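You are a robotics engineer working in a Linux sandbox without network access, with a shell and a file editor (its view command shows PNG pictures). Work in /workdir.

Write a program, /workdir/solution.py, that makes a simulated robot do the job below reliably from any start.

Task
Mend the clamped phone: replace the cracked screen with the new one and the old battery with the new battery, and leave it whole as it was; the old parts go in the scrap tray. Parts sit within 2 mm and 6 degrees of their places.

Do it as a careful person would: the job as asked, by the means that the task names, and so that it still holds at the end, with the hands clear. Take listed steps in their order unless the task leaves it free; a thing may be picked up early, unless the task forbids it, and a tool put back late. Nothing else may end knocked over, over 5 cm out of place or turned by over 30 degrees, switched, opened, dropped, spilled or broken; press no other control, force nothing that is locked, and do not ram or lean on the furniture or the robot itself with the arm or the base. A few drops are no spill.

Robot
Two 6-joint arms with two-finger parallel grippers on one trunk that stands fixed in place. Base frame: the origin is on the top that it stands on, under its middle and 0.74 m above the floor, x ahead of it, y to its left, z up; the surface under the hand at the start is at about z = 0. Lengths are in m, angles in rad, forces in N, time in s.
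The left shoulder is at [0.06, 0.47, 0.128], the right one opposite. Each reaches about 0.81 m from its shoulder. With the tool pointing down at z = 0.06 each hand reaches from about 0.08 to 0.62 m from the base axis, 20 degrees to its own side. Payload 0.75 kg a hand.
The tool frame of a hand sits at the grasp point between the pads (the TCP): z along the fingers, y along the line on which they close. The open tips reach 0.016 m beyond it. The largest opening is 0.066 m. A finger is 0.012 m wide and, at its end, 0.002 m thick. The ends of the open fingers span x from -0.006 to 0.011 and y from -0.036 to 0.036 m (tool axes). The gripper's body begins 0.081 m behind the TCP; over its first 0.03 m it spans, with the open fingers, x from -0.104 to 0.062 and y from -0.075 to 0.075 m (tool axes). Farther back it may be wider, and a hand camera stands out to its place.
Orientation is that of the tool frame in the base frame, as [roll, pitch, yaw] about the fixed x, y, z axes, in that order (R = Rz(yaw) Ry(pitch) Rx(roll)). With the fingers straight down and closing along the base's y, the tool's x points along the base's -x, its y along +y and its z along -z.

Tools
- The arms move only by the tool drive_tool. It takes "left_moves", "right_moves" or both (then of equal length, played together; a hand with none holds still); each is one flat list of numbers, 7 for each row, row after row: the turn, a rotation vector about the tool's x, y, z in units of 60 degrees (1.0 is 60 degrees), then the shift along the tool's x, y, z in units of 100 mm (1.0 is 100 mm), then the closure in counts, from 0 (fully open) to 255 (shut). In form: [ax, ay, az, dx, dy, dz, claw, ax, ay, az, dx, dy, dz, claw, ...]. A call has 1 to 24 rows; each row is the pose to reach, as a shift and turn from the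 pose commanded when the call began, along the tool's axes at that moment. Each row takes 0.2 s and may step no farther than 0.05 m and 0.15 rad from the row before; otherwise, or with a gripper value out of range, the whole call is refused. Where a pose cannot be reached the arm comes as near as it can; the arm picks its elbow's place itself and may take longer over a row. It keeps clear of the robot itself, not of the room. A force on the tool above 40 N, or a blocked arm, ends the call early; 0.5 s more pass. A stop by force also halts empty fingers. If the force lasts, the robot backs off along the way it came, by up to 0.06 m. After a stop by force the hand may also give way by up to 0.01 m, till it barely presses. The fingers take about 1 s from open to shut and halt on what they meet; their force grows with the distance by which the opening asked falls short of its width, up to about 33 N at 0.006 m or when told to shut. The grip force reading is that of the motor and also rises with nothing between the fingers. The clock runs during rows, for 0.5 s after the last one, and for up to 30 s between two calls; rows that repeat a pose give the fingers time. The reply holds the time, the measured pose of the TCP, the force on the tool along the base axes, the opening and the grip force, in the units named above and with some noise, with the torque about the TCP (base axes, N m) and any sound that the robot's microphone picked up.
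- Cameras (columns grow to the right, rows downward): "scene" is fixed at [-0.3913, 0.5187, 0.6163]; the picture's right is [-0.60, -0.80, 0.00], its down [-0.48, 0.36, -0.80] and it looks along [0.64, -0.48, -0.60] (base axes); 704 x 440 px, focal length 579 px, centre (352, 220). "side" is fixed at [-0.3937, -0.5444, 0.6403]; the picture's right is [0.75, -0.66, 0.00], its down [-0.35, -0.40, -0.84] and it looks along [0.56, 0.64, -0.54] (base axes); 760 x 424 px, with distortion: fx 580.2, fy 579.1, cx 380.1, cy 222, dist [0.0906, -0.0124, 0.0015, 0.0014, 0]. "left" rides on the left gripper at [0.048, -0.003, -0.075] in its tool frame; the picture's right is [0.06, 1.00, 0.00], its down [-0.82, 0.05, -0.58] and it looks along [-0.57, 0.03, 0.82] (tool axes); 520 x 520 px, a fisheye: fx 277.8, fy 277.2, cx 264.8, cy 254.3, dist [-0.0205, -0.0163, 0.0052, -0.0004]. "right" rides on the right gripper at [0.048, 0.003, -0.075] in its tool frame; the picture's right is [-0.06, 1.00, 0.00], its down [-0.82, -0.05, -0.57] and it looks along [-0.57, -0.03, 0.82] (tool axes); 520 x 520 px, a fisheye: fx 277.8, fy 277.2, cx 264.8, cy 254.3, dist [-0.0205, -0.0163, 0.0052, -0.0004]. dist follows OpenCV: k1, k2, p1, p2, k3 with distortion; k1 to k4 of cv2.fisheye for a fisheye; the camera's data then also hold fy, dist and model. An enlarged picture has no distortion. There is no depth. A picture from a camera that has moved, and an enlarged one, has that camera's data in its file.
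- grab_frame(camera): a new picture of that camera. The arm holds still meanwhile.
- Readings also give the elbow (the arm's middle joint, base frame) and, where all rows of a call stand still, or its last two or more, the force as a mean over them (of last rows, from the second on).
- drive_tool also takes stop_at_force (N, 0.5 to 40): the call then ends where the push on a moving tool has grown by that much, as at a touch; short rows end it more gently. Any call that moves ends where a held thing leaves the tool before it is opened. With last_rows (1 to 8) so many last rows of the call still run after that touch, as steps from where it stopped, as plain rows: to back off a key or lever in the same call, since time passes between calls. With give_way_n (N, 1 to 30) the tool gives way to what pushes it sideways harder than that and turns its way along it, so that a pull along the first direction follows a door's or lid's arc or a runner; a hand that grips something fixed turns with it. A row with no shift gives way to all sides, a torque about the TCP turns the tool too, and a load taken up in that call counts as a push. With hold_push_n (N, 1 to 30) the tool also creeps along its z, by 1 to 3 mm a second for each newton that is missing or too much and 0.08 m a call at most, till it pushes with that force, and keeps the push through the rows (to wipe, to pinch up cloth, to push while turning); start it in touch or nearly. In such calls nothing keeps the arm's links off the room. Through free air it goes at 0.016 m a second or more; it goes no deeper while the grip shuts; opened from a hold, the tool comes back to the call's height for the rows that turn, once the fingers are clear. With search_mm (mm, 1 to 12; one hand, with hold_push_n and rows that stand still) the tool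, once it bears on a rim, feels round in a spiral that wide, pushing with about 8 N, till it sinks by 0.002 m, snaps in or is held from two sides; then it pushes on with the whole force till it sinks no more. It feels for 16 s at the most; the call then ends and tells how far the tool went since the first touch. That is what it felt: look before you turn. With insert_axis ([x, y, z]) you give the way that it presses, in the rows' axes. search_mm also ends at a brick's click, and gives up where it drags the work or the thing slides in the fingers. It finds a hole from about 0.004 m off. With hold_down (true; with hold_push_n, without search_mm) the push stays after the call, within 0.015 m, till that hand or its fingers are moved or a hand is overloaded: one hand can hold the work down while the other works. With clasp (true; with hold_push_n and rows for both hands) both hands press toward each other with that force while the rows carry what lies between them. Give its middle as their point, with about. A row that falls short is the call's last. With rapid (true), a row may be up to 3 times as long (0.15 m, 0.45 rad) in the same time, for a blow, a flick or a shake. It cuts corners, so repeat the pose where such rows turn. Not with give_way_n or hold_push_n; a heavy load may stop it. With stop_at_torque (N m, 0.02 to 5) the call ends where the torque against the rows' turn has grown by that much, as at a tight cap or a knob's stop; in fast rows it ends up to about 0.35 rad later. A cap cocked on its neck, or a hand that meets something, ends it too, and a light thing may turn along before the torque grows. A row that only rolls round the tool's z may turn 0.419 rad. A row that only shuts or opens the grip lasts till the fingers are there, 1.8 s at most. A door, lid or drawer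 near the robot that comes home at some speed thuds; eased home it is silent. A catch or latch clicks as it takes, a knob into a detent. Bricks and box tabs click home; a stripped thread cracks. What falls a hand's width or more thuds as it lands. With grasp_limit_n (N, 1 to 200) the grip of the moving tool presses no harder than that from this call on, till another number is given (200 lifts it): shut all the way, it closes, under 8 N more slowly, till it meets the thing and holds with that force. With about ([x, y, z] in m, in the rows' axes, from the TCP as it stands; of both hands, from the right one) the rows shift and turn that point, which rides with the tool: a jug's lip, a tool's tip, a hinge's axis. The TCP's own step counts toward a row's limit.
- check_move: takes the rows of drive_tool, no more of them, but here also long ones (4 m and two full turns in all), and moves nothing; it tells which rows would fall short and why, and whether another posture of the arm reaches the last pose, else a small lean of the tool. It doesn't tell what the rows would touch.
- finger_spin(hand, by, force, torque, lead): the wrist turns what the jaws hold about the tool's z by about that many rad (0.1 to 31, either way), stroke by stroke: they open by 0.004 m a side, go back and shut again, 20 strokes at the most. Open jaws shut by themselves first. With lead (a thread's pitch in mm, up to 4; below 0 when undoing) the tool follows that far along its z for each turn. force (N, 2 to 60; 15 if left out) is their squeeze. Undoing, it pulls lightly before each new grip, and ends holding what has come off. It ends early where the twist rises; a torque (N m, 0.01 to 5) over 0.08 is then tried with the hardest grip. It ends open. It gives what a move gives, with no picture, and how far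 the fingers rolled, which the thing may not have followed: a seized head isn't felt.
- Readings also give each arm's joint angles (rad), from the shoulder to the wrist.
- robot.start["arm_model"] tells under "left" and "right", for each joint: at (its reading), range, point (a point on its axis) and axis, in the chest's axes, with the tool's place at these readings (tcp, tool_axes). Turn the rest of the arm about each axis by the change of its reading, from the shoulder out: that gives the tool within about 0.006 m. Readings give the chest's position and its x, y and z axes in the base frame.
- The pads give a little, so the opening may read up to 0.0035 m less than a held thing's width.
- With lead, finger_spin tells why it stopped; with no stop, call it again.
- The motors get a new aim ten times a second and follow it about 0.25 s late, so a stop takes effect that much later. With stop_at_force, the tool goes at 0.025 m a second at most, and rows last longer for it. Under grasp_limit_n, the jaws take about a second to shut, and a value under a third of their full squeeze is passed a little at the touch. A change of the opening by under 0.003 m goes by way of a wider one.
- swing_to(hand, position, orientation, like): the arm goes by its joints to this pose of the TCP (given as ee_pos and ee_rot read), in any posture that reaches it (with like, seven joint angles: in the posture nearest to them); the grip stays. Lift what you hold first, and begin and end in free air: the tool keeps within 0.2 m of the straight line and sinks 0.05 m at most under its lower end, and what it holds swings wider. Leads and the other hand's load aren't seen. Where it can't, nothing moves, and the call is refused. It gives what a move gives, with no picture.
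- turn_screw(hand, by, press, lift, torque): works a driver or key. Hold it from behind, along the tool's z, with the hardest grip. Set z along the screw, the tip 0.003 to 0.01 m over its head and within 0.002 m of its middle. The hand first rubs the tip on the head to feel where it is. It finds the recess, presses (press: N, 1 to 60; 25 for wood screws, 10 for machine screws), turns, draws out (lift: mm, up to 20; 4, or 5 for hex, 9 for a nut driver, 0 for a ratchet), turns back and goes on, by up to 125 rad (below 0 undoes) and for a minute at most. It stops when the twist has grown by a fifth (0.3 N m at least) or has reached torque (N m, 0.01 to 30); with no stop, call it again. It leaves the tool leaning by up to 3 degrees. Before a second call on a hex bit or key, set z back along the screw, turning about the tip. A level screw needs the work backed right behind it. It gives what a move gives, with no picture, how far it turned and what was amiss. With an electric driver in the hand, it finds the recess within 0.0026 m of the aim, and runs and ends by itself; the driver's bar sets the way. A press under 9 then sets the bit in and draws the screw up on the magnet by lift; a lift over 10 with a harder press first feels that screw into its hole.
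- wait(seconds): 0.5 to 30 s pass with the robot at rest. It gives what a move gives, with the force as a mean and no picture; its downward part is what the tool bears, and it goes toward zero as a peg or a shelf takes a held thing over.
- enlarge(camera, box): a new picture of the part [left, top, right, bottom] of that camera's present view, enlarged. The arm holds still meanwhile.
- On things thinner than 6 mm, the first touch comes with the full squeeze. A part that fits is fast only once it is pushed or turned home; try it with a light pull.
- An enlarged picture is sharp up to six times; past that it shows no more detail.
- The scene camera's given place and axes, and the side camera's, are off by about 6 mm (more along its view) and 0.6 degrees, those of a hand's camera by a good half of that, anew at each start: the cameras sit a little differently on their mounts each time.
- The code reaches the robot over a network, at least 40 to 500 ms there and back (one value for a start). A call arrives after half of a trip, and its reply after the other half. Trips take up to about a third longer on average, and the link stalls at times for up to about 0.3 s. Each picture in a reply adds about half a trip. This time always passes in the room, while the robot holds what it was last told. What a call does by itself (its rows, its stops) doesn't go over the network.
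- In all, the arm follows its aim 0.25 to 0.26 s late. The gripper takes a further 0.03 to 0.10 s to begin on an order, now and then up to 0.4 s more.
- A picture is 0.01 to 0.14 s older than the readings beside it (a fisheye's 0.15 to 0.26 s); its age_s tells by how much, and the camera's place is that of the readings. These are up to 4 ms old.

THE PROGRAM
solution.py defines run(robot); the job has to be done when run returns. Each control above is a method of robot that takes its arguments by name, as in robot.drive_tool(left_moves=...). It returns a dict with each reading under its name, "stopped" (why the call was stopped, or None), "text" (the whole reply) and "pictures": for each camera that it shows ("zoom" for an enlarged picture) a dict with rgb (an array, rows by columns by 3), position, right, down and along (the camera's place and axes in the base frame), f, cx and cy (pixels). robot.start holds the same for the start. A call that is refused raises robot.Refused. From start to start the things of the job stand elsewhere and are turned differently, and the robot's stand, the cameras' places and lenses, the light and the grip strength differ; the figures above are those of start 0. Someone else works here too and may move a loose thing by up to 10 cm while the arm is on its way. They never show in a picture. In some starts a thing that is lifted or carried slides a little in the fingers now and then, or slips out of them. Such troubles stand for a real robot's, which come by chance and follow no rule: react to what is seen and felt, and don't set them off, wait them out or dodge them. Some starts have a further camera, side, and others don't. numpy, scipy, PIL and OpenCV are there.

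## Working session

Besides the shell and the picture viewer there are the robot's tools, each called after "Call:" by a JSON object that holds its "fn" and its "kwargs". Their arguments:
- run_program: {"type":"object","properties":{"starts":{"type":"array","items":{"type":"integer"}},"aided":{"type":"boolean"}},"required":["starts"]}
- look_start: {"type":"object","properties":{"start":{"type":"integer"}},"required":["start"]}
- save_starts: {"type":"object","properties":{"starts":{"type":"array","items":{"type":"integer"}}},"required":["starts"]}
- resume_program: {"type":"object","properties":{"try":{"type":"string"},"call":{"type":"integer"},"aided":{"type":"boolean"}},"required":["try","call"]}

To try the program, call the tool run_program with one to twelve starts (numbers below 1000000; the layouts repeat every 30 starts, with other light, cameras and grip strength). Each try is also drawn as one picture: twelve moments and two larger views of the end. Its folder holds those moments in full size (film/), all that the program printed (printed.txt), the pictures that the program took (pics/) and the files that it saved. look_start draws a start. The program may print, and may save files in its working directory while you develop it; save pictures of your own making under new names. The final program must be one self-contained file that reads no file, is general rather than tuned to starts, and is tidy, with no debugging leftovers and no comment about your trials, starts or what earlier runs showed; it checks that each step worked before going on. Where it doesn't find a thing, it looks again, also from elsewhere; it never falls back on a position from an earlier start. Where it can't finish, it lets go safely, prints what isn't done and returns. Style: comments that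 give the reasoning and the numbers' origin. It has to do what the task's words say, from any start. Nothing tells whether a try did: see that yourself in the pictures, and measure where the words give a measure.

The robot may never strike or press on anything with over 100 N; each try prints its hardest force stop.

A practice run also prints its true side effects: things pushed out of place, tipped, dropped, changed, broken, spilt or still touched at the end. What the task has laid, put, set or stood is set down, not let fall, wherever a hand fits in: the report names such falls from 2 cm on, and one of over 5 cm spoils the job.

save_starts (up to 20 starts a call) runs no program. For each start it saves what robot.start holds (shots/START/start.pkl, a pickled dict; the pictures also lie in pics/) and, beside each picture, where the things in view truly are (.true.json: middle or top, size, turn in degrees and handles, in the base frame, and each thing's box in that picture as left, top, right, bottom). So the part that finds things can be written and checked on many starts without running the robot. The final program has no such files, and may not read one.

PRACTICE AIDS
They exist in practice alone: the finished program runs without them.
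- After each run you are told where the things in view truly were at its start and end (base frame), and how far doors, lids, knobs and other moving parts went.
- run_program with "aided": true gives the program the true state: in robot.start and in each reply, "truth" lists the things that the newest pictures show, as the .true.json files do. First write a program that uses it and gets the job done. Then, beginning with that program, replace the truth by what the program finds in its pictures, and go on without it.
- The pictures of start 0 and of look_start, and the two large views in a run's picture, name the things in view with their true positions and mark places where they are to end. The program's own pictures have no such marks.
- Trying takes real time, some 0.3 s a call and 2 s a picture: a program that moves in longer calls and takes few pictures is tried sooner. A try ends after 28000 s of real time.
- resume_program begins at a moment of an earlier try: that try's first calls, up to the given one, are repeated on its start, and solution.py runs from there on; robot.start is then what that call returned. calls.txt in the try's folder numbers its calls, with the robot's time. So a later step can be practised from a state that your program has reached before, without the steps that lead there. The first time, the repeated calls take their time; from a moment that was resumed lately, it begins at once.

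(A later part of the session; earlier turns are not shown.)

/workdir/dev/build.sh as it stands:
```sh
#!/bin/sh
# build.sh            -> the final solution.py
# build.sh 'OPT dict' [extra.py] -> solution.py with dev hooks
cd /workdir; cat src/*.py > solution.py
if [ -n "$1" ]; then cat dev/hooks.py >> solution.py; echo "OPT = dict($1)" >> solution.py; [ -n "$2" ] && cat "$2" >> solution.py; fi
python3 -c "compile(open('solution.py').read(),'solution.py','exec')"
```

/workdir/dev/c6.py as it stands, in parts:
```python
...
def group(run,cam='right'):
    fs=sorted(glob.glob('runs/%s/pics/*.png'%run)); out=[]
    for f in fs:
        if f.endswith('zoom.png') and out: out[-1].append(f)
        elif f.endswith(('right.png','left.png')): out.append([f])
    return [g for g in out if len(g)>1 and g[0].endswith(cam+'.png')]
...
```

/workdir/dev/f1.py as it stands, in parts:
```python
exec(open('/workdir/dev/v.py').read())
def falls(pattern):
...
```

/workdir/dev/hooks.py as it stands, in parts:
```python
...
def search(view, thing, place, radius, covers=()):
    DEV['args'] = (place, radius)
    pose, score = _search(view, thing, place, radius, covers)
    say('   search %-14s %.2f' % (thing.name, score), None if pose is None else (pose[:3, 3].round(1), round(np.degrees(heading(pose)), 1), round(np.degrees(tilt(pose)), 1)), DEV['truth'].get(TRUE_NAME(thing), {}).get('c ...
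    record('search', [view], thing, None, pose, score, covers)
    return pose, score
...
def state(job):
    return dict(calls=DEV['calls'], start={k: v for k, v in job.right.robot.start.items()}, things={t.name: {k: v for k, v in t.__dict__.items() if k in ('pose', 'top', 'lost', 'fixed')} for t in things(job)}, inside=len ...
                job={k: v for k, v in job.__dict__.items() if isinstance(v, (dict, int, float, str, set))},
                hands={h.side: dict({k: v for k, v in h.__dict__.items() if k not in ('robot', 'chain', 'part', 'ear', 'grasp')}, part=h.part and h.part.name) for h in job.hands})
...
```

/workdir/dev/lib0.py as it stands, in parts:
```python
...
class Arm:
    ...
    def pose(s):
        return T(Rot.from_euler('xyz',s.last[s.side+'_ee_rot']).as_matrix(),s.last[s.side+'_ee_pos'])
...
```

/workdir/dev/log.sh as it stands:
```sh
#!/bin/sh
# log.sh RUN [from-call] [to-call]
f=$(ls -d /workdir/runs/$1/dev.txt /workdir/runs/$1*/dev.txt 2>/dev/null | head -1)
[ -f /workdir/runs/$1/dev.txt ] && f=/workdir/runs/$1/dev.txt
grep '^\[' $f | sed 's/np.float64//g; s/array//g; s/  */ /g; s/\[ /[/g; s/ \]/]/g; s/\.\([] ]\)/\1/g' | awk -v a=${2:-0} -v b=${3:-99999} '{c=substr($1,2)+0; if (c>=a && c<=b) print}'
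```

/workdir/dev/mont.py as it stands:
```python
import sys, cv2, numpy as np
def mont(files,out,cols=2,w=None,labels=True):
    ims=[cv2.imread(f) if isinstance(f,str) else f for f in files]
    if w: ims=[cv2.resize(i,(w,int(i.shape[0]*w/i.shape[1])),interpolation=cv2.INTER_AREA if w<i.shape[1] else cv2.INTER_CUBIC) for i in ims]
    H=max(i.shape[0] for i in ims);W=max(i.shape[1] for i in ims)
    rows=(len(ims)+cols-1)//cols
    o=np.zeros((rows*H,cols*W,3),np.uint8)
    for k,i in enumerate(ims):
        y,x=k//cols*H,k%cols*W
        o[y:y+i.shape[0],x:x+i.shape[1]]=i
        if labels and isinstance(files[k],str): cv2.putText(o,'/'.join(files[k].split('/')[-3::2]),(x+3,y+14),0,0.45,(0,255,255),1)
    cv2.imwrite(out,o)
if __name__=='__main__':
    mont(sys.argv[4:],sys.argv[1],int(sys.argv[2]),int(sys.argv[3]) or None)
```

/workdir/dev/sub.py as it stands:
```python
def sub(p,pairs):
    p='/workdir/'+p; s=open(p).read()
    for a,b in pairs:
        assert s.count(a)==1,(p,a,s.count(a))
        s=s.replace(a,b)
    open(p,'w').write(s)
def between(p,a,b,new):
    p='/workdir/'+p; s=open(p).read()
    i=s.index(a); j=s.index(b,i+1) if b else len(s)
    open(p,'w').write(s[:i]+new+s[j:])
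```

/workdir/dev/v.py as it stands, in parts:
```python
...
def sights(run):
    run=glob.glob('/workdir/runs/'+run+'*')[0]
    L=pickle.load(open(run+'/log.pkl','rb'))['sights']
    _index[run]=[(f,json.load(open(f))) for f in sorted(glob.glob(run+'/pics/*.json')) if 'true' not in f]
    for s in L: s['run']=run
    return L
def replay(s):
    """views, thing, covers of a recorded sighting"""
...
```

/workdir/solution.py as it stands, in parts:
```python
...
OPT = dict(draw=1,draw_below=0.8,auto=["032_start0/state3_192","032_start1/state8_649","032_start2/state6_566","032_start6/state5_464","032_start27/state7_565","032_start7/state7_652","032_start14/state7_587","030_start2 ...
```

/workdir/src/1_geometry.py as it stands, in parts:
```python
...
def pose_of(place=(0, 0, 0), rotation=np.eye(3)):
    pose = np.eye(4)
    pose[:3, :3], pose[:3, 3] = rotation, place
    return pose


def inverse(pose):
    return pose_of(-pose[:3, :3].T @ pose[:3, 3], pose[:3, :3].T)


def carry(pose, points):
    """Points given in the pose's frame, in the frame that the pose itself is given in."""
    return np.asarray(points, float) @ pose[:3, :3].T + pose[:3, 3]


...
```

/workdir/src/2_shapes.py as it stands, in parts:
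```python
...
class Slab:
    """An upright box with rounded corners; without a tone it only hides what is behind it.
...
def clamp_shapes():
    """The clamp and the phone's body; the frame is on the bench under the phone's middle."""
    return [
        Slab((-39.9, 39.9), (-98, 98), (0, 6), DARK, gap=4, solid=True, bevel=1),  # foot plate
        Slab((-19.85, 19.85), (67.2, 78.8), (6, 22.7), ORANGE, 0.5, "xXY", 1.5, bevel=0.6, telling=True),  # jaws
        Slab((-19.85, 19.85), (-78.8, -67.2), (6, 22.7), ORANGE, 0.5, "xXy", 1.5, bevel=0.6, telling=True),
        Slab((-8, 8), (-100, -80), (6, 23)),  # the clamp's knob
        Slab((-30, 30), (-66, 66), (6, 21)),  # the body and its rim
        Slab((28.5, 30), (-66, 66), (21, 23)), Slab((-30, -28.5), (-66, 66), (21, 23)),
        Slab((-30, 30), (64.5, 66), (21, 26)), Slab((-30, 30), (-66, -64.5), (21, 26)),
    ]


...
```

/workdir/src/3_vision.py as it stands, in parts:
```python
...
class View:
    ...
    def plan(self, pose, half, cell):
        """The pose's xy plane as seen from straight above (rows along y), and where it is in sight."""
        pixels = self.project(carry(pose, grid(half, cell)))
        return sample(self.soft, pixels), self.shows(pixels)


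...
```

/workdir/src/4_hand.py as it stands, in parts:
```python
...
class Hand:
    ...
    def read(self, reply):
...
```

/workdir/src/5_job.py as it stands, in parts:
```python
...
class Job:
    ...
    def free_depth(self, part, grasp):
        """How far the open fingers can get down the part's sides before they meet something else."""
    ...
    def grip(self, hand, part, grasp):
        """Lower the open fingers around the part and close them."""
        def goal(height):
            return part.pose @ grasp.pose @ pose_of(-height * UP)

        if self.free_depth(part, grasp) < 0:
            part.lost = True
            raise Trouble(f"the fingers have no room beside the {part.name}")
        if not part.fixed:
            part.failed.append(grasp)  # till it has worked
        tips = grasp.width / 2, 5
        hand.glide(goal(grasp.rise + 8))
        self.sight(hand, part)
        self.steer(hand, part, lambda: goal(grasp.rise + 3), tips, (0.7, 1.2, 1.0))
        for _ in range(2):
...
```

```bash
cd /workdir; for r in 034_start1 035_start2; do dev/log.sh $r 0 999 | grep -v 'glide\|errors\|follow clamp\|search' | cut -c1-170; done;  dev/log.sh 036_start6 0 540 | grep -v 'glide\|errors\|follow clamp' | cut -c1-170; ls runs/036_start6 | head -30; ls runs/036_start6/pics | head
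```

```text
[649 0.0] ==== STEP 8 put back the coil plate
[649 0.0] grasp coil plate right UPRIGHT at [0 0] width 54.0 rise 0.6 depth 4.0
[654 1052.2] open right 60.026948412740936 -> 59.9 0.0
[657 1053.4] follow coil plate 0.83 moved [0.53 -0.24 0.18] [-0.7 6.8 -0] in clamp [-51.19 -42.47 7.5] [14.3 0.9 -176.7]
[657 1053.4] grasp coil plate right UPRIGHT at [0 -0] width 54.0 rise 1.3 depth 4.0
[662 1062.8] grasp coil plate right UPRIGHT at [0 -0] width 54.0 rise 1.3 depth 4.0
[664 1068.5] open right 60.02235447485132 -> 59.9 0.1
[667 1069.8] follow coil plate 0.84 moved [-0.09 -0.07 0.44] [0.1 -0.1 -0] in clamp [-51.18 -42.4 7.95] [14.2 0.7 -176.7]
[667 1069.8] grasp coil plate right UPRIGHT at [0 -0] width 54.0 rise 1.2 depth 4.0
[671 1074.4] follow coil plate 0.83 moved [0.05 -0.02 -0.34] [0.2 0.2 -0.1] in clamp [-51.17 -42.38 7.61] [14.6 0.4 -176.7]
[672 1077.3] settle right 1 [-0.57 -0.21 0.47] [0.1 0 0.1]
[675 1078.6] follow coil plate 0.84 moved [-0.05 -0 -0.02] [0.1 0.1 0] in clamp [-51.12 -42.38 7.6] [14.7 0.3 -176.7]
[676 1081.6] touch right 1 [-1.24 1.1 -0.39] [-0.2 -0.1 0.1]
[679 1083.0] follow coil plate 0.83 moved [-0.11 0.06 -0.05] [0 0 0] in clamp [-51 -42.43 7.57] [14.7 0.3 -176.7]
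[680 1086.0] open right 0 -> 52.7 33.0
[685 1093.3] hold [1.02 0.94 0.38] [0.1 -9.5 0]
[689 1098.2] hold [1.02 0.94 0.38] [0.1 -9.5 0]
[691 1103.5] touch right 1 [-0.61 1.27 -0.41] [-0.3 -0 0.1]
[692 1104.8] open right 66.0 -> 66.0 0.1
[705 1124.0] JOINT coil plate 0.99 (([130.2, -125.7, 6.2]), (0.1), (5.3)) [[0.136, -0.118, 0.002], -90.0, 0]
[705 1124.0] grasp coil plate right square at [0 0] width 42.6 rise 0.0 depth 4.0
[709 1135.9] open right 48.6 -> 49.1 0.1
[712 1137.2] follow coil plate 0.96 moved [1.68 0.7 -1.35] [3.1 -3.1 -0.5] in clamp [-106.06 -127.42 4.7] [-1 0.3 -0.1]
[712 1137.2] grasp coil plate right square at [0 0] width 42.6 rise 0.0 depth 4.0
[716 1141.6] follow coil plate 0.97 moved [0.05 0.32 -0.3] [0.1 -0 -0] in clamp [-106.01 -127.11 4.39] [-0.8 0.3 -0.1]
[718 1146.3] settle right 2 [-0.57 0.13 -0.35] [-0.2 -0.1 0.1]
[721 1147.6] follow coil plate 0.97 moved [-0.01 -0.04 0.17] [0 0.1 -0] in clamp [-106.01 -127.15 4.56] [-0.8 0.3 -0.1]
[722 1150.6] touch right 1 [-0.4 -0.85 -0.26] [0.2 0 -0.1]
[726 1153.2] follow coil plate 0.99 moved [0.2 0.04 0.04] [-0.1 -0.1 -0] in clamp [-105.81 -127.11 4.6] [-0.8 0.3 -0.1]
[727 1156.1] open right 0 -> 41.5 32.7
[732 1163.3] follow coil plate 1.00 moved [0.06 -0.05 -0.07] [0 0 -0.1] in clamp [-105.34 -126.23 48.4] [0 -0.1 -0.3]
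[732 1163.3] hold [0.06 -0.28 3.6] [0.1 0.1 -0.1]
[736 1168.8] follow coil plate 0.89 moved [-0.01 -0.05 0.1] [-0.1 -0.1 0] in clamp [-0.57 -14.06 43.74] [0.6 -0.7 0.1]
[736 1168.8] hold [0.06 -0.33 3.7] [0 0 -0.1]
[738 1173.7] settle right 2 [-0.27 0.48 0.62] [0.1 -0 0]
[743 1177.5] follow coil plate 0.92 moved [0.01 0.08 -0.06] [-0.1 0 -0] in clamp [-0.72 -11.25 31.58] [-0.2 -0 -0]
[743 1177.5] hold [0.07 -0.25 3.64] [-0.1 0 -0.1]
[747 1185.7] settle right 4 [-0.03 0.3 0.17] [0 0.2 0.1]
[751 1188.3] follow coil plate 0.90 moved [-0.02 -0.01 0.01] [0.1 0 -0] in clamp [-0.08 -10.95 28.79] [-0.2 -0 -0.1]
[751 1188.3] hold [0.05 -0.26 3.64] [-0 0 -0.1]
[753 1193.3] HEARD snap
[753 1193.3] push 3 tip [0.18 -11 23.55] [[-0.1, -2.7, 6.0] 41.5
[754 1194.7] open right 48.6 -> 49.2 1.2
[759 1199.7] follow coil plate 0.99 moved [-0.21 0.21 -0.06] [-0.1 -0 0] in clamp [0.02 -11.05 27.13] [-0.1 -0.1 -0.1]
[759 1199.7] off_seat 0.31
[762 1211.1] END cpu 9
[566 0.0] ==== STEP 6 put in the new battery
[579 879.8] JOINT new battery 0.87 (([238 , 47 , 9.4]), (6.5), (18.4)) [[0.239, 0.055, 0.007], -84.0, 18]
[579 879.8] off_seat 115.82
[579 879.8] grasp new battery left UPRIGHT at [1 22] width 33.5 rise 10.8 depth 4.0
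[584 899.2] open left 39.52566776335609 -> 40.1 0.0
[587 900.2] follow new battery 0.71 moved [1.98 1.27 1.49] [-0.7 1.2 0.2] in clamp [49.78 90.03 10.22] [-0.8 19.6 7.2]
[587 900.2] grasp new battery left UPRIGHT at [1 22] width 33.4 rise 11.5 depth 4.0
[592 911.4] grasp new battery left UPRIGHT at [1 22] width 33.4 rise 11.5 depth 4.0
[596 922.3] open left 39.36920827175684 -> 40.1 0.1
[599 923.3] follow new battery 0.77 moved [1.15 -0.2 1.36] [0.1 -0.4 -0.2] in clamp [51.34 90.02 11.12] [-0.6 19.3 7]
[599 923.3] grasp new battery left square at [0 0] width 34.0 rise 0.0 depth 3.5
[601 927.3] open left 40 -> 40.1 0.0
[604 928.3] follow new battery 0.88 moved [0.58 -1.09 1.06] [-0.8 -0.2 -0.2] in clamp [52.37 89.04 11.92] [-1.4 19 7]
[604 928.3] grasp new battery left square at [0 0] width 34.0 rise 0.0 depth 4.0
[609 932.7] follow new battery 0.94 moved [0.55 0.02 -0.94] [-1.5 0.2 -0.2] in clamp [52.57 89.09 10.85] [-2.9 19.1 7]
[610 934.7] settle left 1 [0.01 0.28 0.19] [-0.1 0 -0.1]
[613 935.7] follow new battery 0.91 moved [0.21 -0.15 0.04] [-0.1 -0.1 0] in clamp [52.81 88.96 10.82] [-3 19 7.1]
[616 941.0] touch left 3 [-0.29 1.14 -2.51] [-0.2 -0.1 -0.1]
[619 942.1] follow new battery 0.94 moved [0.42 -0.02 -0.05] [-0 -0.1 -0] in clamp [53.19 88.98 10.63] [-3.1 18.9 7.1]
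[622 947.2] touch left 3 [-0.19 0.65 -2.52] [-0.2 -0.2 -0]
[625 948.3] follow new battery 0.89 moved [-0.06 0.33 0.16] [-0.2 -0 -0] in clamp [53.14 89.32 10.79] [-3.3 18.9 7.1]
[625 948.3] !!!! TROUBLE the fingertips are 1.6 mm down the sides of the new battery
[627 950.5] open right 66.0 -> 65.6 0.1
[629 952.4] open left 45.800000000000004 -> 46.1 0.1
[631 956.1] open left 66.0 -> 66.0 0.1
[631 956.1] ==== STEP 6 put in the new battery
[631 956.1] off_seat 118.67
[631 956.1] grasp new battery left UPRIGHT at [1 23] width 33.4 rise 11.3 depth 4.0
[633 960.1] open left 39.445332421532285 -> 39.0 0.1
[636 961.1] follow new battery 0.79 moved [-1.73 0.73 0.29] [2.8 0.2 0.5] in clamp [51.52 89.86 11.59] [-0.4 19.2 7.1]
[636 961.1] grasp new battery left UPRIGHT at [1 22] width 33.4 rise 11.3 depth 4.0
[641 972.3] grasp new battery left UPRIGHT at [1 22] width 33.4 rise 11.3 depth 4.0
[645 983.1] open left 39.42462125001029 -> 39.0 0.0
[648 984.2] follow new battery 0.70 moved [-0.05 0.14 -0.49] [-0.2 -0.2 0.1] in clamp [51.3 89.99 11.15] [-0.6 19 7.2]
[648 984.2] grasp new battery left UPRIGHT at [1 22] width 33.5 rise 11.1 depth 4.0
[652 987.2] follow new battery 0.75 moved [0.49 -0.18 -0.11] [-0.2 0.1 -0.3] in clamp [51.74 89.86 10.89] [-0.9 19.1 7]
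[655 992.4] settle left 3 [-0.62 0.59 0.45] [0 -0.2 -0.1]
[658 993.4] follow new battery 0.79 moved [0.06 0.34 0.45] [0.4 -0 0.1] in clamp [51.91 90.22 11.3] [-0.4 19.1 7.1]
[659 995.5] touch left 1 [-0.58 -0.72 0.34] [0.1 0.1 0.2]
[662 996.5] follow new battery 0.76 moved [0.71 0.11 -0.54] [-0.7 0.1 -0] in clamp [52.38 90.4 10.55] [-1.1 19.1 7.2]
[664 1000.1] touch left 2 [0.37 0.8 -0.11] [0.1 -0 0]
[667 1001.1] follow new battery 0.75 moved [0.1 0.03 0.15] [0.1 -0.1 0.1] in clamp [52.52 90.44 10.66] [-1 19 7.3]
[668 1002.7] open left 0 -> 31.3 32.8
[673 1009.2] hold [-0.14 -0.18 -1.83] [0 -19.2 0.2]
[677 1013.3] hold [-0.14 -0.18 -1.83] [0 -19.2 0.2]
[679 1017.5] touch left 1 [-0.94 0.08 -1.77] [-0 -0.2 0.1]
[680 1018.9] open left 66.0 -> 65.9 0.0
[693 1039.3] JOINT new battery 1.00 (([114.6, 114.1, 6.4]), (-3.0), (1.3)) [[0.118, 0.123, 0.002], -93.0, 0]
[693 1039.3] grasp new battery left square at [0 0] width 34.0 rise 0.0 depth 4.0
[697 1051.0] open left 40 -> 40.0 0.1
[700 1052.0] follow new battery 0.95 moved [3.05 0.72 -1.43] [0.9 1.5 0.6] in clamp [-73.44 154.68 4.98] [0.1 0.6 -1.7]
[700 1052.0] grasp new battery left square at [0 0] width 34.0 rise 0.0 depth 4.0
[704 1055.3] follow new battery 0.89 moved [0.58 -0.02 0.04] [-0.1 0.2 0.1] in clamp [-72.86 154.64 5.01] [-0.1 0.8 -1.6]
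[708 1062.1] settle left 4 [0.01 0.21 -0.44] [0 0 -0]
[711 1063.2] follow new battery 0.88 moved [0.26 -0.13 0.02] [0 0 -0] in clamp [-72.6 154.51 5.03] [-0 0.8 -1.6]
[713 1066.8] touch left 2 [-0.38 0.26 -0.07] [0.1 -0 -0.1]
[716 1067.9] follow new battery 0.87 moved [0.33 0.1 -0.15] [-0.1 -0 0] in clamp [-72.27 154.6 4.87] [-0.1 0.8 -1.6]
[717 1069.5] open left 0 -> 32.8 33.1
[722 1076.0] follow new battery 0.98 moved [0.02 0.2 0.02] [-0.2 -0.2 -0.1] in clamp [-72.49 154.27 49.79] [-0.4 -0.3 -1.6]
[722 1076.0] hold [0.02 0.78 3.7] [-0.3 -0.3 -0.1]
[728 1082.7] follow new battery 0.89 moved [0.06 -0.02 -0.17] [-0.3 -0.2 0.1] in clamp [-6.12 -10.73 46.17] [0.1 -1 -0.3]
[728 1082.7] hold [0.08 0.76 3.53] [-0.6 -0.5 -0]
[732 1090.0] settle left 4 [0.01 -0.07 -0.3] [0 0.1 -0.1]
[735 1091.0] follow new battery 0.91 moved [-0.16 -0.01 -0.22] [0.1 0.4 -0.2] in clamp [-0.42 -10.79 31.36] [0.3 0.3 -0.1]
[735 1091.0] hold [-0.07 0.75 3.31] [-0.5 -0.1 -0.2]
[742 1102.5] settle left 7 [-0.18 -0.42 0.86] [0.2 0 -0.1]
[747 1105.7] follow new battery 0.86 moved [-0.06 0.06 -0.11] [-0.3 0.1 -0.1] in clamp [-0.39 -11.38 27.58] [-0.2 0.2 0]
[747 1105.7] hold [-0.13 0.81 3.2] [-0.8 0 -0.3]
[749 1109.5] push 3 tip [0.1 -11.89 21.51] [[-1.4, 6.7, 4.8] 32.800000000000004
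[750 1110.9] open left 40 -> 39.9 0.1
[754 1114.1] follow new battery 0.95 moved [0.27 -0.1 0.07] [-0.6 0 0.1] in clamp [0.24 -11.24 24.79] [-0.6 0 0]
[754 1114.1] off_seat 0.66
[757 1124.5] END cpu 16
[464 0.0] ==== STEP 5 scrap the old battery
[482 712.8] search old battery 1.00 (([274.1, -38.9, 12.2]), (-35.0), (1.3)) [0.279, -0.032, 0.009]
[482 712.8] search old battery 1.00 (([274.1, -38.9, 12.4]), (-35.0), (1.4)) [0.279, -0.032, 0.009]
[482 712.8] search old battery 1.00 (([274.1, -38.9, 12.5]), (-35.0), (1.6)) [0.279, -0.032, 0.009]
[482 712.8] search old battery 0.94 (([273.9, -38.3, 12]), (-35.8), (2.4)) [0.279, -0.032, 0.009]
[482 712.8] search old battery 0.94 (([273.8, -38.2, 12.3]), (-35.9), (2.6)) [0.279, -0.032, 0.009]
[482 712.8] search old battery 0.94 (([273.7, -38.1, 12.7]), (-36.0), (2.9)) [0.279, -0.032, 0.009]
[482 712.8] search old battery 0.58 (([280.5, -42.3, 11.8]), (-24.3), (20.4)) [0.279, -0.032, 0.009]
[482 712.8] search old battery 0.71 (([276.2, -39.3, 7.4]), (-30.6), (8.6)) [0.279, -0.032, 0.009]
[482 712.8] search old battery 0.75 (([274.5, -44.8, 27.7]), (-33.0), (5.6)) [0.279, -0.032, 0.009]
[482 712.8] JOINT old battery 0.83 (([274.1, -38.8, 12.7]), (-34.8), (4.4)) [[0.279, -0.032, 0.009], -125.0, 0]
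[482 712.8] grasp old battery right square at [0 6] width 34.0 rise 0.0 depth -3.6
[486 731.8] open right 40 -> 40.1 0.1
[493 737.6] follow old battery 0.99 moved [0.21 -0.05 -1.78] [0.8 -3.7 -0.2] in clamp [32.57 -97.67 10.96] [0.4 0.6 -34.9]
[493 737.6] grasp old battery right square at [0 6] width 34.0 rise 0.0 depth -6.9
[493 737.6] !!!! TROUBLE the fingers have no room beside the old battery
[495 741.2] open right 66.0 -> 66.0 0.1
[497 743.2] open left 66.0 -> 66.2 0.0
[497 743.2] ==== STEP 5 scrap the old battery
[510 761.6] search old battery 0.98 (([273.1, -39.3, 13.5]), (-35.3), (1.0)) [0.279, -0.032, 0.009]
[510 761.6] JOINT old battery 0.97 (([274.1, -38.8, 11]), (-35.0), (2.3)) [[0.279, -0.032, 0.009], -125.0, 0]
[510 761.6] grasp old battery left UPRIGHT at [0 -30] width 34.1 rise 1.4 depth -2.3
[515 780.9] open left 40.13141826502175 -> 39.8 0.0
[518 782.1] follow old battery 1.00 moved [-0.37 0.72 -0.12] [0 1.9 0.1] in clamp [32.6 -96.74 10.85] [0.2 -0.4 -34.8]
[518 782.1] grasp old battery left UPRIGHT at [0 -30] width 34.0 rise 0.2 depth -3.4
[524 800.6] grasp old battery left UPRIGHT at [0 -30] width 34.0 rise 0.2 depth -3.4
[529 819.1] open left 40.02362270464115 -> 39.8 0.0
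[532 820.2] follow old battery 1.00 moved [0.21 -0.03 0.18] [0.1 0.3 -0] in clamp [32.75 -96.88 11.03] [0.3 -0.2 -34.9]
[532 820.2] grasp old battery right square at [0 12] width 34.0 rise 0.0 depth -8.9
[539 842.7] open right 40 -> 40.0 0.1
calls.txt
dev.txt
film
film.png
log.pkl
o0482_old_battery.jpg
o0558_old_battery.jpg
o0655_old_battery.jpg
o0717_old_battery.jpg
pics
printed.txt
solution.py
state5_464.pkl
state5_497.pkl
state5_546.pkl
state5_607.pkl
state5_644.pkl
state5_667.pkl
state5_701.pkl
state5_728.pkl
state99_772.pkl
523_right.json
523_right.png
530_right.json
530_right.png
533_right.json
533_right.png
544_right.json
544_right.png
545_zoom.json
545_zoom.png
```

```bash
cd /workdir; python3 dev/mont.py /tmp/m.png 3 520 runs/036_start6/pics/530_right.png runs/036_start6/pics/544_right.png runs/036_start6/pics/545_zoom.png
```

```text
(no output)
```

View /tmp/m.png

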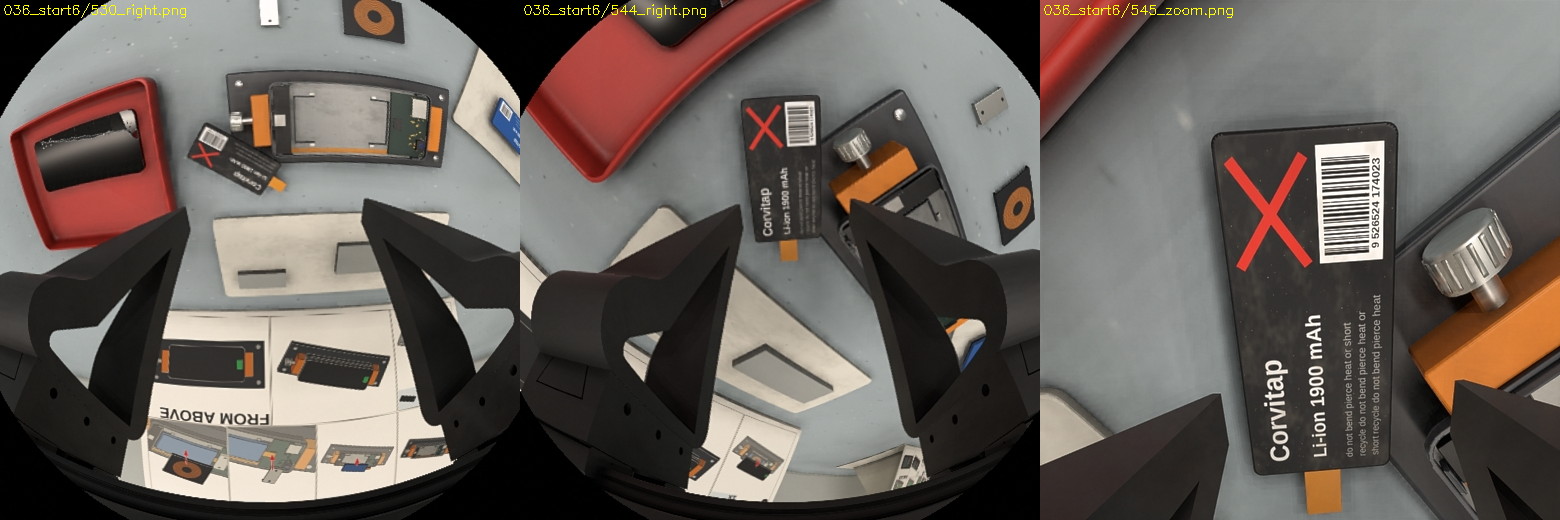

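```bash
cd /workdir; cat > /tmp/j2.py <<'E'
exec(open('/workdir/dev/v.py').read())
S=[s for s in sights('036_start6') if s['name']=='old battery' and s['kind']=='follow']
ims=[]
for s in S[:4]:
    views,thing,covers=replay(s); cl=covers[0].pose
    v=views[-1]
    print(carry(inverse(cl),v.pose[:3,3]))
    p,seen=v.plan(cl@pose_of((10,-95,15)),(40,35),0.2)
    im=(255*p[::-1,:,::-1]**0.7).astype(np.uint8).copy()
    for x in range(-30,51,10): cv2.line(im,(int((x-10+40)/.2),0),(int((x-10+40)/.2),999),(0,255,0) if x==0 else (255,255,0),1)
    for y in range(-130,-59,10): cv2.line(im,(0,int((-60-y)/.2)),(999,int((-60-y)/.2)),(0,255,0) if y==-100 else (255,255,0),1)
    ims.append(im)
cv2.imwrite('/tmp/m.png',np.hstack(ims))
E
python3 /tmp/j2.py
```

```text
[  15.8  -133.35  132.59]
[ 36.11 -90.13 127.64]
[ 36.6  -90.26 124.64]
[  13.02 -124.41  132.91]
```

View /tmp/m.png

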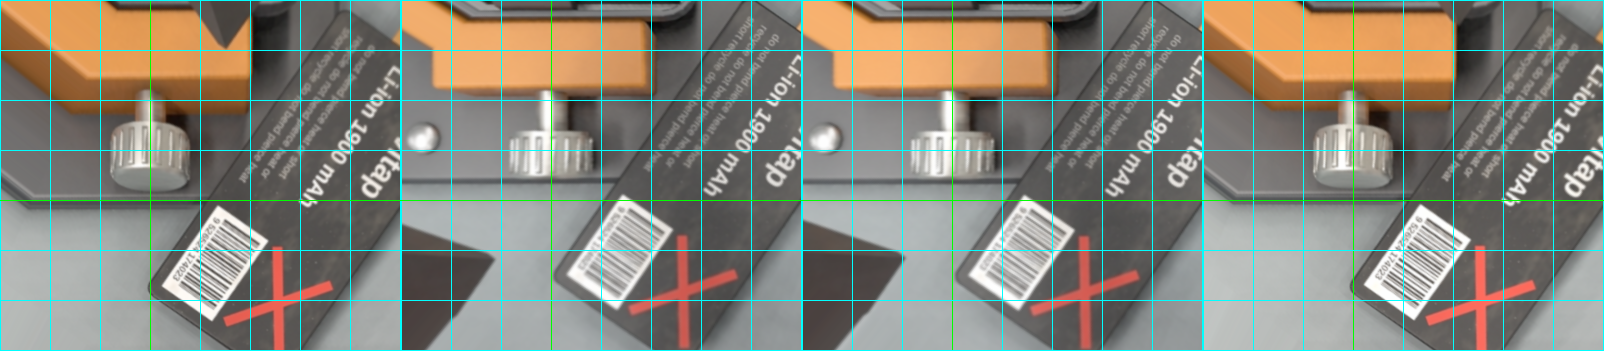

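```bash
cd /workdir; python3 - <<'E'
exec(open('/workdir/dev/sub.py').read())
sub('src/2_shapes.py',[("Slab((-8, 8), (-100, -80), (6, 23)),","Slab((-8, 8), (-95, -84), (6, 23)),")])
sub('src/5_job.py',[("""        if self.free_depth(part, grasp) < 0:
""","""        if self.free_depth(part, grasp) < -4:  # short of that, the way down is clear enough for a gentle try
""")])
E
dev/build.sh "draw=1,draw_below=0.8,auto=$(cat dev/cases.txt)"
```

```text
(no output)
```

Call:
{"fn": "resume_program", "kwargs": {"try": "032_start6", "call": 464, "aided": true}}

```text
start 6: the program ran to its end; ended at 895 s after 135 calls; force stops 0; side effects: none; picture: runs/037_start6/film.png
truly, at the start (base frame, m): new battery middle [0.225, 0.257, 0.014], turned -113.0 degrees; new screen middle [0.068, 0.24, 0.006], turned -31.0 degrees; cracked screen middle [0.243, 0.06, 0.027], turned -90.0 degrees; scrap top [0.268, -0.185, 0.004], turned -90.0 degrees; parts board middle [0.383, 0.06, 0.006], turned -90.0 degrees; scrap tray middle [0.268, -0.185, 0.012], turned -90.0 degrees; leaflet middle [0.555, 0.031, 0.133], turned -91.0 degrees; parts board middle [0.186, 0.275, 0.006], turned -113.0 degrees; earpiece middle [0.275, 0.57, 0.007], turned -90.0 degrees; key mat middle [0.211, 0.575, 0.015], turned -90.0 degrees; front shell middle [0.336, 0.615, 0.011], turned -90.0 degrees; parts board middle [0.273, 0.615, 0.006], turned -90.0 degrees; display window middle [0.275, 0.655, 0.013], turned -90.0 degrees
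truly, at the end (base frame, m): new battery middle [0.225, 0.257, 0.014], turned -113.0 degrees; connector bracket middle [0.148, -0.001, 0.002], turned -90.0 degrees; coil plate middle [0.147, 0.084, 0.002], turned -90.0 degrees; new screen middle [0.068, 0.24, 0.006], turned -31.0 degrees; cracked screen middle [0.247, -0.184, 0.007], turned -90.0 degrees; old battery middle [0.304, -0.178, 0.006], turned -90.0 degrees; scrap top [0.268, -0.185, 0.004], turned -90.0 degrees; parts board middle [0.186, 0.275, 0.006], turned -113.0 degrees; scrap tray middle [0.268, -0.185, 0.012], turned -90.0 degrees; earpiece middle [0.275, 0.57, 0.007], turned -90.0 degrees; key mat middle [0.211, 0.575, 0.015], turned -90.0 degrees; front shell middle [0.336, 0.615, 0.011], turned -90.0 degrees; parts board middle [0.273, 0.615, 0.006], turned -90.0 degrees; parts board middle [0.383, 0.06, 0.006], turned -90.0 degrees; display window middle [0.275, 0.655, 0.013], turned -90.0 degrees; small display middle [0.211, 0.66, 0.014], turned -90.0 degrees
/workdir/runs/032_start6/state5_464.pkl 0.007612638974418029
The phone is mended.
599 END cpu 19
```

Call:
{"fn": "resume_program", "kwargs": {"try": "032_start27", "call": 565, "aided": true}}

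```text
start 27: the program ran to its end; ended at 1069 s after 162 calls; force stops 0; side effects: none; picture: runs/038_start27/film.png
truly, at the start (base frame, m): new battery middle [0.188, 0.256, 0.014], turned -82.0 degrees; new screen middle [0.131, -0.009, 0.006], turned -82.0 degrees; cracked screen middle [0.193, 0.06, 0.027], turned -90.0 degrees; scrap top [0.218, -0.185, 0.004], turned -90.0 degrees; parts board middle [0.333, 0.06, 0.006], turned -90.0 degrees; leaflet middle [0.522, 0.117, 0.133], turned -89.0 degrees; scrap tray middle [0.218, -0.185, 0.012], turned -90.0 degrees; parts board middle [0.147, 0.252, 0.006], turned -82.0 degrees; earpiece middle [0.225, 0.57, 0.007], turned -90.0 degrees; front shell middle [0.286, 0.615, 0.011], turned -90.0 degrees; key mat middle [0.161, 0.575, 0.015], turned -90.0 degrees
truly, at the end (base frame, m): new battery middle [0.193, 0.056, 0.023], turned -90.0 degrees; connector bracket middle [0.193, 0.095, 0.025], turned -90.0 degrees; coil plate middle [0.098, 0.119, 0.002], turned -90.0 degrees; new screen middle [0.131, -0.009, 0.006], turned -82.0 degrees; cracked screen middle [0.198, -0.184, 0.007], turned -90.0 degrees; old battery middle [0.254, -0.178, 0.006], turned -90.0 degrees; scrap top [0.218, -0.185, 0.004], turned -90.0 degrees; scrap tray middle [0.218, -0.185, 0.012], turned -90.0 degrees; parts board middle [0.147, 0.252, 0.006], turned -82.0 degrees; front shell middle [0.286, 0.615, 0.011], turned -90.0 degrees; parts board middle [0.333, 0.06, 0.006], turned -90.0 degrees; leaflet middle [0.522, 0.117, 0.133], turned -89.0 degrees; parts board middle [0.223, 0.615, 0.006], turned -90.0 degrees
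/workdir/runs/032_start27/state7_565.pkl 0.022108509373858668
Trying again: the bracket is not where it was.
Trying again: the bracket is not where it was.
The phone is mended.
727 END cpu 14
```

Call:
{"fn": "resume_program", "kwargs": {"try": "032_start7", "call": 652, "aided": true}}

```text
start 7: the program ran to its end; ended at 1301 s after 138 calls; force stops 0; side effects: none; picture: runs/039_start7/film.png
truly, at the start (base frame, m): new battery middle [0.227, 0.228, 0.014], turned -126.0 degrees; new screen middle [0.392, 0.195, 0.005], turned 96.0 degrees; cracked screen middle [0.243, 0.01, 0.027], turned -90.0 degrees; scrap top [0.268, -0.235, 0.004], turned -90.0 degrees; parts board middle [0.381, 0.011, 0.006], turned -89.0 degrees; leaflet middle [0.565, -0.014, 0.133], turned -93.0 degrees; scrap tray middle [0.268, -0.235, 0.012], turned -90.0 degrees; parts board middle [0.194, 0.254, 0.006], turned -126.0 degrees; earpiece middle [0.275, 0.52, 0.007], turned -90.0 degrees; key mat middle [0.211, 0.525, 0.015], turned -90.0 degrees
truly, at the end (base frame, m): new battery middle [0.243, 0.006, 0.023], turned -90.0 degrees; connector bracket middle [0.243, 0.045, 0.025], turned -91.0 degrees; coil plate middle [0.147, -0.05, 0.002], turned -90.0 degrees; new screen middle [0.392, 0.195, 0.005], turned 96.0 degrees; cracked screen middle [0.247, -0.233, 0.007], turned -90.0 degrees; old battery middle [0.303, -0.227, 0.006], turned -90.0 degrees; scrap top [0.268, -0.235, 0.004], turned -90.0 degrees; scrap tray middle [0.268, -0.235, 0.012], turned -90.0 degrees; parts board middle [0.194, 0.254, 0.006], turned -126.0 degrees; earpiece middle [0.275, 0.52, 0.007], turned -90.0 degrees; key mat middle [0.211, 0.525, 0.015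], turned -90.0 degrees; front shell middle [0.336, 0.565, 0.011], turned -90.0 degrees; parts board middle [0.273, 0.565, 0.006], turned -90.0 degrees; display window middle [0.275, 0.605, 0.013], turned -90.0 degrees; small display middle [0.211, 0.61, 0.014], turned -90.0 degrees; parts board middle [0.381, 0.011, 0.006], turned -89.0 degrees
/workdir/runs/032_start7/state7_652.pkl 0.009237221880742923
The phone is mended.
790 END cpu 13
```

Call:
{"fn": "resume_program", "kwargs": {"try": "032_start14", "call": 587, "aided": true}}

```text
start 14: the program ran to its end; ended at 1090 s after 73 calls; force stops 0; side effects: none; picture: runs/040_start14/film.png
truly, at the start (base frame, m): new battery middle [0.28, 0.205, 0.014], turned -74.0 degrees; new screen middle [0.226, -0.024, 0.007], turned 76.0 degrees; cracked screen middle [0.293, -0.04, 0.027], turned -90.0 degrees; scrap top [0.318, -0.285, 0.004], turned -90.0 degrees; parts board middle [0.239, 0.195, 0.006], turned -74.0 degrees; parts board middle [0.433, -0.04, 0.006], turned -90.0 degrees; scrap tray middle [0.318, -0.285, 0.012], turned -90.0 degrees; leaflet middle [0.612, -0.115, 0.133], turned -93.0 degrees; earpiece middle [0.325, 0.47, 0.007], turned -90.0 degrees; key mat middle [0.261, 0.475, 0.015], turned -90.0 degrees; front shell middle [0.386, 0.515, 0.011], turned -90.0 degrees; parts board middle [0.323, 0.515, 0.006], turned -90.0 degrees
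truly, at the end (base frame, m): new battery middle [0.293, -0.044, 0.023], turned -90.0 degrees; connector bracket middle [0.293, -0.005, 0.025], turned -90.0 degrees; coil plate middle [0.234, -0.107, 0.01], turned -84.0 degrees; new screen middle [0.228, -0.023, 0.007], turned 77.0 degrees; cracked screen middle [0.297, -0.285, 0.007], turned -90.0 degrees; old battery middle [0.352, -0.281, 0.006], turned -90.0 degrees; scrap top [0.318, -0.285, 0.004], turned -90.0 degrees; scrap tray middle [0.318, -0.285, 0.012], turned -90.0 degrees; key mat middle [0.261, 0.475, 0.015], turned -90.0 degrees; earpiece middle [0.325, 0.47, 0.007], turned -90.0 degrees; parts board middle [0.239, 0.195, 0.006], turned -74.0 degrees; parts board middle [0.323, 0.515, 0.006], turned -90.0 degrees; front shell middle [0.386, 0.515, 0.011], turned -90.0 degrees; display window middle [0.325, 0.555, 0.013], turned -90.0 degrees; small display middle [0.261, 0.56, 0.014], turned -90.0 degrees; parts board middle [0.433, -0.04, 0.006], turned -90.0 degrees
/workdir/runs/032_start14/state7_587.pkl 0.004532008986868634
The phone is mended.
660 END cpu 8
```

```bash
cd /workdir; dev/log.sh 038_start27 0 680 | grep -v 'glide\|errors\|follow clamp\|search' | cut -c1-170; ls runs/038_start27/ | tr '\n' ' '; ls runs/040_start14/state*;  python3 - <<'E'
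exec(open('/workdir/dev/sub.py').read())
sub('dev/hooks.py',[("""OPT['first'] = int(re.search(r'state(\\d+)_', OPT['state']).group(1)); OPT['last']""","""OPT['first'] = int(re.search(r'state(\\d+)_', OPT['state']).group(1)); OPT['first'] = OPT['from99'] if OPT['first'] == 99 else OPT['first']; OPT['last']""")])
E
dev/build.sh "draw=1,draw_below=0.8,from99=8,more=1,auto=['038_start27/state99_727','040_start14/state99_660','030_start27/state1_41','029_start11/state8_314']"
```

```text
[565 0.0] ==== STEP 7 put back the bracket
[565 0.0] grasp bracket left UPRIGHT at [-0 -0] width 13.7 rise 0.0 depth 4.0
[569 850.6] open left 19.700868201610913 -> 19.7 0.0
[572 851.7] follow bracket 0.20 moved [-0.86 -0.07 -2.32] [-0.6 -1.3 0.1] in clamp [-53.75 54.73 5.52] [-0.6 -1.5 -0.2]
[572 851.7] !!!! TROUBLE the bracket is not where it was
[574 854.8] open right 66.0 -> 65.5 0.1
[576 857.3] open left 66.0 -> 66.0 0.1
[576 857.3] ==== STEP 7 put back the bracket
[588 872.4] JOINT bracket 1.00 (([139.7, 118.8, 6.7]), (-0.4), (13.5)) [[0.14, 0.115, 0.006], -90.0, 14]
[588 872.4] grasp bracket left UPRIGHT at [-0 -0] width 13.9 rise 2.0 depth 4.0
[590 879.2] open left 19.872254098999168 -> 20.1 0.0
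[593 880.4] follow bracket 1.00 moved [-0.27 -0.1 1.04] [-1 -0.8 -0.2] in clamp [-54.04 54.77 7.62] [-3.7 -14.1 -0.6]
[593 880.4] grasp bracket left UPRIGHT at [-0 -0] width 13.9 rise 2.3 depth 4.0
[598 888.2] grasp bracket left UPRIGHT at [-0 -0] width 13.9 rise 2.3 depth 4.0
[600 893.1] open left 19.928005396483574 -> 20.1 0.0
[603 894.3] follow bracket 1.00 moved [0.06 0.04 -0.06] [-0.4 -0.3 -0] in clamp [-53.97 54.81 7.58] [-4.1 -14.4 -0.6]
[603 894.3] grasp bracket left UPRIGHT at [-0 -0] width 14.0 rise 2.4 depth 4.0
[607 898.4] follow bracket 0.99 moved [0.1 -0.1 -0.37] [0 -0.3 0.1] in clamp [-53.78 54.68 7.25] [-4.1 -14.7 -0.5]
[608 900.8] settle left 1 [-0.47 0.26 -0.17] [0.1 -0 -0.1]
[611 902.0] follow bracket 0.97 moved [0.05 0.03 -0.3] [0.1 -0.3 -0.1] in clamp [-53.66 54.69 6.97] [-4 -15.1 -0.6]
[614 908.0] touch left 3 [-0.81 0.31 -0.56] [-0 0 -0.1]
[617 909.1] follow bracket 0.98 moved [0.11 0.01 -0.02] [0.1 -0.1 -0.1] in clamp [-53.54 54.7 6.98] [-3.9 -15.2 -0.7]
[618 911.2] open left 0 -> 12.7 33.5
[622 917.2] hold [-1.08 -0.26 -0.61] [4 15 0.4]
[626 922.5] hold [-1.08 -0.26 -0.61] [4 15 0.4]
[628 927.2] touch left 1 [0.51 -0.06 -0.75] [0.2 0 -0]
[629 929.1] open left 66.0 -> 65.4 0.0
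[641 944.8] JOINT bracket 0.99 (([277.6, 265.9, 5.5]), (-0.6), (10.7)) [[0.28, 0.265, 0.002], -90.0, 0]
[641 944.8] grasp bracket left square at [0 0] width 29.6 rise 0.0 depth 3.6
[645 957.3] open left 35.6 -> 35.5 0.1
[648 958.4] follow bracket 0.10 moved [10.9 -5.03 4.42] [-0.1 -0.4 -0.5] in clamp [94.48 198.68 10.4] [-10.5 1.7 -0.5]
[648 958.4] !!!! TROUBLE the bracket is not where it was
[650 961.1] open right 66.0 -> 65.5 0.1
[652 963.4] open left 66.0 -> 65.6 0.0
[652 963.4] ==== STEP 7 put back the bracket
[664 982.9] JOINT bracket 0.99 (([312.5, 207.5, 3.7]), (39.7), (3.7)) [[0.314, 0.206, 0.002], -50.0, 0]
[664 982.9] grasp bracket left square at [0 0] width 29.6 rise 0.0 depth 3.3
[668 993.8] open left 35.6 -> 35.5 0.0
[671 995.0] follow bracket 0.98 moved [1.34 0.13 -0.09] [-0.8 -1.5 0.5] in clamp [119.67 145.6 3.57] [2.2 1.2 40.5]
[671 995.0] grasp bracket left square at [0 0] width 29.6 rise 0.0 depth 3.7
[675 998.7] follow bracket 1.00 moved [0.4 0.34 0.61] [-1.3 -0.2 0.2] in clamp [119.78 146.09 4.18] [1 0.6 40.7]
calls.txt dev.txt film film.png log.pkl o0572_bracket.jpg o0622_clamp.jpg o0648_bracket.jpg pics printed.txt solution.py state7_565.pkl state7_576.pkl state7_652.pkl state99_727.pkl runs/040_start14/state7_587.pkl
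runs/040_start14/state99_660.pkl
```

Call:
{"fn": "resume_program", "kwargs": {"try": "038_start27", "call": 727, "aided": true}}

```text
start 27: the program ran to its end; ended at 1840 s after 601 calls; force stops 0; side effects: none; picture: runs/041_start27/film.png
truly, at the start (base frame, m): new battery middle [0.188, 0.256, 0.014], turned -82.0 degrees; new screen middle [0.131, -0.009, 0.006], turned -82.0 degrees; cracked screen middle [0.193, 0.06, 0.027], turned -90.0 degrees; scrap top [0.218, -0.185, 0.004], turned -90.0 degrees; parts board middle [0.333, 0.06, 0.006], turned -90.0 degrees; leaflet middle [0.522, 0.117, 0.133], turned -89.0 degrees; scrap tray middle [0.218, -0.185, 0.012], turned -90.0 degrees; parts board middle [0.147, 0.252, 0.006], turned -82.0 degrees; earpiece middle [0.225, 0.57, 0.007], turned -90.0 degrees; front shell middle [0.286, 0.615, 0.011], turned -90.0 degrees; key mat middle [0.161, 0.575, 0.015], turned -90.0 degrees
truly, at the end (base frame, m): new battery middle [0.193, 0.056, 0.023], turned -90.0 degrees; new screen middle [0.193, 0.06, 0.028], turned -90.0 degrees; cracked screen middle [0.198, -0.184, 0.007], turned -90.0 degrees; old battery middle [0.254, -0.178, 0.006], turned -90.0 degrees; scrap top [0.218, -0.185, 0.004], turned -90.0 degrees; scrap tray middle [0.218, -0.185, 0.012], turned -90.0 degrees; parts board middle [0.147, 0.252, 0.006], turned -82.0 degrees; key mat middle [0.161, 0.575, 0.015], turned -90.0 degrees; front shell middle [0.286, 0.615, 0.011], turned -90.0 degrees; parts board middle [0.333, 0.06, 0.006], turned -90.0 degrees; leaflet middle [0.522, 0.117, 0.133], turned -89.0 degrees; parts board middle [0.223, 0.615, 0.006], turned -90.0 degrees; display window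 middle [0.225, 0.655, 0.013], turned -90.0 degrees; small display middle [0.161, 0.66, 0.014], turned -90.0 degrees
/workdir/runs/038_start27/state99_727.pkl 0.018102131501897205
Trying again: the new screen lies 2.2 mm off its place and has not clicked.
Trying again: the new screen lies 2.0 mm off its place and has not clicked.
Trying again: the new screen lies 2.0 mm off its place and has not clicked.
Trying again: the new screen lies 1.6 mm off its place and has not clicked.
Trying again: the new screen lies 1.7 mm off its place and has not clicked.
Trying again: the new screen lies 1.5 mm off its place and has not clicked.
Trying again: the new screen lies 2.1 mm off its place and has not clicked.
Trying again: the new screen lies 2.1 mm off its place and has not clicked.
Not done: put on the new screen.
1328 END cpu 42
```

Call:
{"fn": "resume_program", "kwargs": {"try": "040_start14", "call": 660, "aided": true}}

```text
start 14: the program ran to its end; ended at 2016 s after 453 calls; force stops 0; side effects: none; picture: runs/042_start14/film.png
truly, at the start (base frame, m): new battery middle [0.28, 0.205, 0.014], turned -74.0 degrees; new screen middle [0.226, -0.024, 0.007], turned 76.0 degrees; cracked screen middle [0.293, -0.04, 0.027], turned -90.0 degrees; scrap top [0.318, -0.285, 0.004], turned -90.0 degrees; parts board middle [0.239, 0.195, 0.006], turned -74.0 degrees; parts board middle [0.433, -0.04, 0.006], turned -90.0 degrees; scrap tray middle [0.318, -0.285, 0.012], turned -90.0 degrees; leaflet middle [0.612, -0.115, 0.133], turned -93.0 degrees; earpiece middle [0.325, 0.47, 0.007], turned -90.0 degrees; key mat middle [0.261, 0.475, 0.015], turned -90.0 degrees; front shell middle [0.386, 0.515, 0.011], turned -90.0 degrees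; parts board middle [0.323, 0.515, 0.006], turned -90.0 degrees
truly, at the end (base frame, m): new battery middle [0.293, -0.044, 0.023], turned -90.0 degrees; connector bracket middle [0.293, -0.005, 0.025], turned -90.0 degrees; coil plate middle [0.293, -0.051, 0.025], turned -90.0 degrees; new screen middle [0.194, -0.012, 0.003], turned 78.0 degrees; cracked screen middle [0.297, -0.285, 0.007], turned -90.0 degrees; old battery middle [0.352, -0.281, 0.006], turned -90.0 degrees; scrap top [0.318, -0.285, 0.004], turned -90.0 degrees; scrap tray middle [0.318, -0.285, 0.012], turned -90.0 degrees; key mat middle [0.261, 0.475, 0.015], turned -90.0 degrees; earpiece middle [0.325, 0.47, 0.007], turned -90.0 degrees; parts board middle [0.239, 0.195, 0.006], turned -74.0 degrees; parts board middle [0.323, 0.515, 0.006], turned -90.0 degrees; front shell middle [0.386, 0.515, 0.011], turned -90.0 degrees; display window middle [0.325, 0.555, 0.013], turned -90.0 degrees; small display middle [0.261, 0.56, 0.014], turned -90.0 degrees; parts board middle [0.433, -0.04, 0.006], turned -90.0 degrees
/workdir/runs/040_start14/state99_660.pkl 0.022735126073796144
Trying again: the new screen is not where it was.
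Trying again: the fingers closed to 4.1 mm on the new screen.
Trying again: the new screen is not where it was.
Trying again: the new screen is nowhere to be seen.
Trying again: the new screen is nowhere to be seen.
Trying again: the new screen is nowhere to be seen.
Trying again: the new screen is nowhere to be seen.
Trying again: the new screen is nowhere to be seen.
Not done: put on the new screen.
1113 END cpu 179
```

Call:
{"fn": "resume_program", "kwargs": {"try": "030_start27", "call": 41, "aided": true}}

```text
start 27: the program ran to its end; ended at 165 s after 51 calls; force stops 0; side effects: none; picture: runs/043_start27/film.png
truly, at the start (base frame, m): new battery middle [0.188, 0.256, 0.014], turned -82.0 degrees; new screen middle [0.131, -0.009, 0.006], turned -82.0 degrees; cracked screen middle [0.193, 0.06, 0.027], turned -90.0 degrees; scrap top [0.218, -0.185, 0.004], turned -90.0 degrees; parts board middle [0.333, 0.06, 0.006], turned -90.0 degrees; leaflet middle [0.522, 0.117, 0.133], turned -89.0 degrees; scrap tray middle [0.218, -0.185, 0.012], turned -90.0 degrees; parts board middle [0.147, 0.252, 0.006], turned -82.0 degrees; earpiece middle [0.225, 0.57, 0.007], turned -90.0 degrees; front shell middle [0.286, 0.615, 0.011], turned -90.0 degrees; key mat middle [0.161, 0.575, 0.015], turned -90.0 degrees
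truly, at the end (base frame, m): new battery middle [0.188, 0.256, 0.014], turned -82.0 degrees; connector bracket middle [0.193, 0.095, 0.025], turned -90.0 degrees; coil plate middle [0.193, 0.049, 0.025], turned -90.0 degrees; new screen middle [0.131, -0.009, 0.006], turned -82.0 degrees; cracked screen middle [0.19, -0.022, 0.024], turned -85.0 degrees; old battery middle [0.193, 0.056, 0.023], turned -90.0 degrees; scrap top [0.218, -0.185, 0.004], turned -90.0 degrees; scrap tray middle [0.218, -0.185, 0.012], turned -90.0 degrees; parts board middle [0.147, 0.252, 0.006], turned -82.0 degrees; earpiece middle [0.225, 0.57, 0.007], turned -90.0 degrees; key mat middle [0.161, 0.575, 0.015], turned -90.0 degrees; front shell middle [0.286, 0.615, 0.011], turned -90.0 degrees; leaflet middle [0.522, 0.117, 0.133], turned -89.0 degrees; parts board middle [0.333, 0.06, 0.006], turned -90.0 degrees; parts board middle [0.223, 0.615, 0.006], turned -90.0 degrees; display window middle [0.225, 0.655, 0.013], turned -90.0 degrees
/workdir/runs/030_start27/state1_41.pkl 0.009741195715820957
Trying again: a place is out of the arm's reach.
Trying again: a place is out of the arm's reach.
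Trying again: a place is out of the arm's reach.
Trying again: a place is out of the arm's reach.
Trying again: a place is out of the arm's reach.
Trying again: a place is out of the arm's reach.
Trying again: a place is out of the arm's reach.
Trying again: a place is out of the arm's reach.
Not done: scrap the cracked screen; look inside the phone.
92 END cpu 32
```

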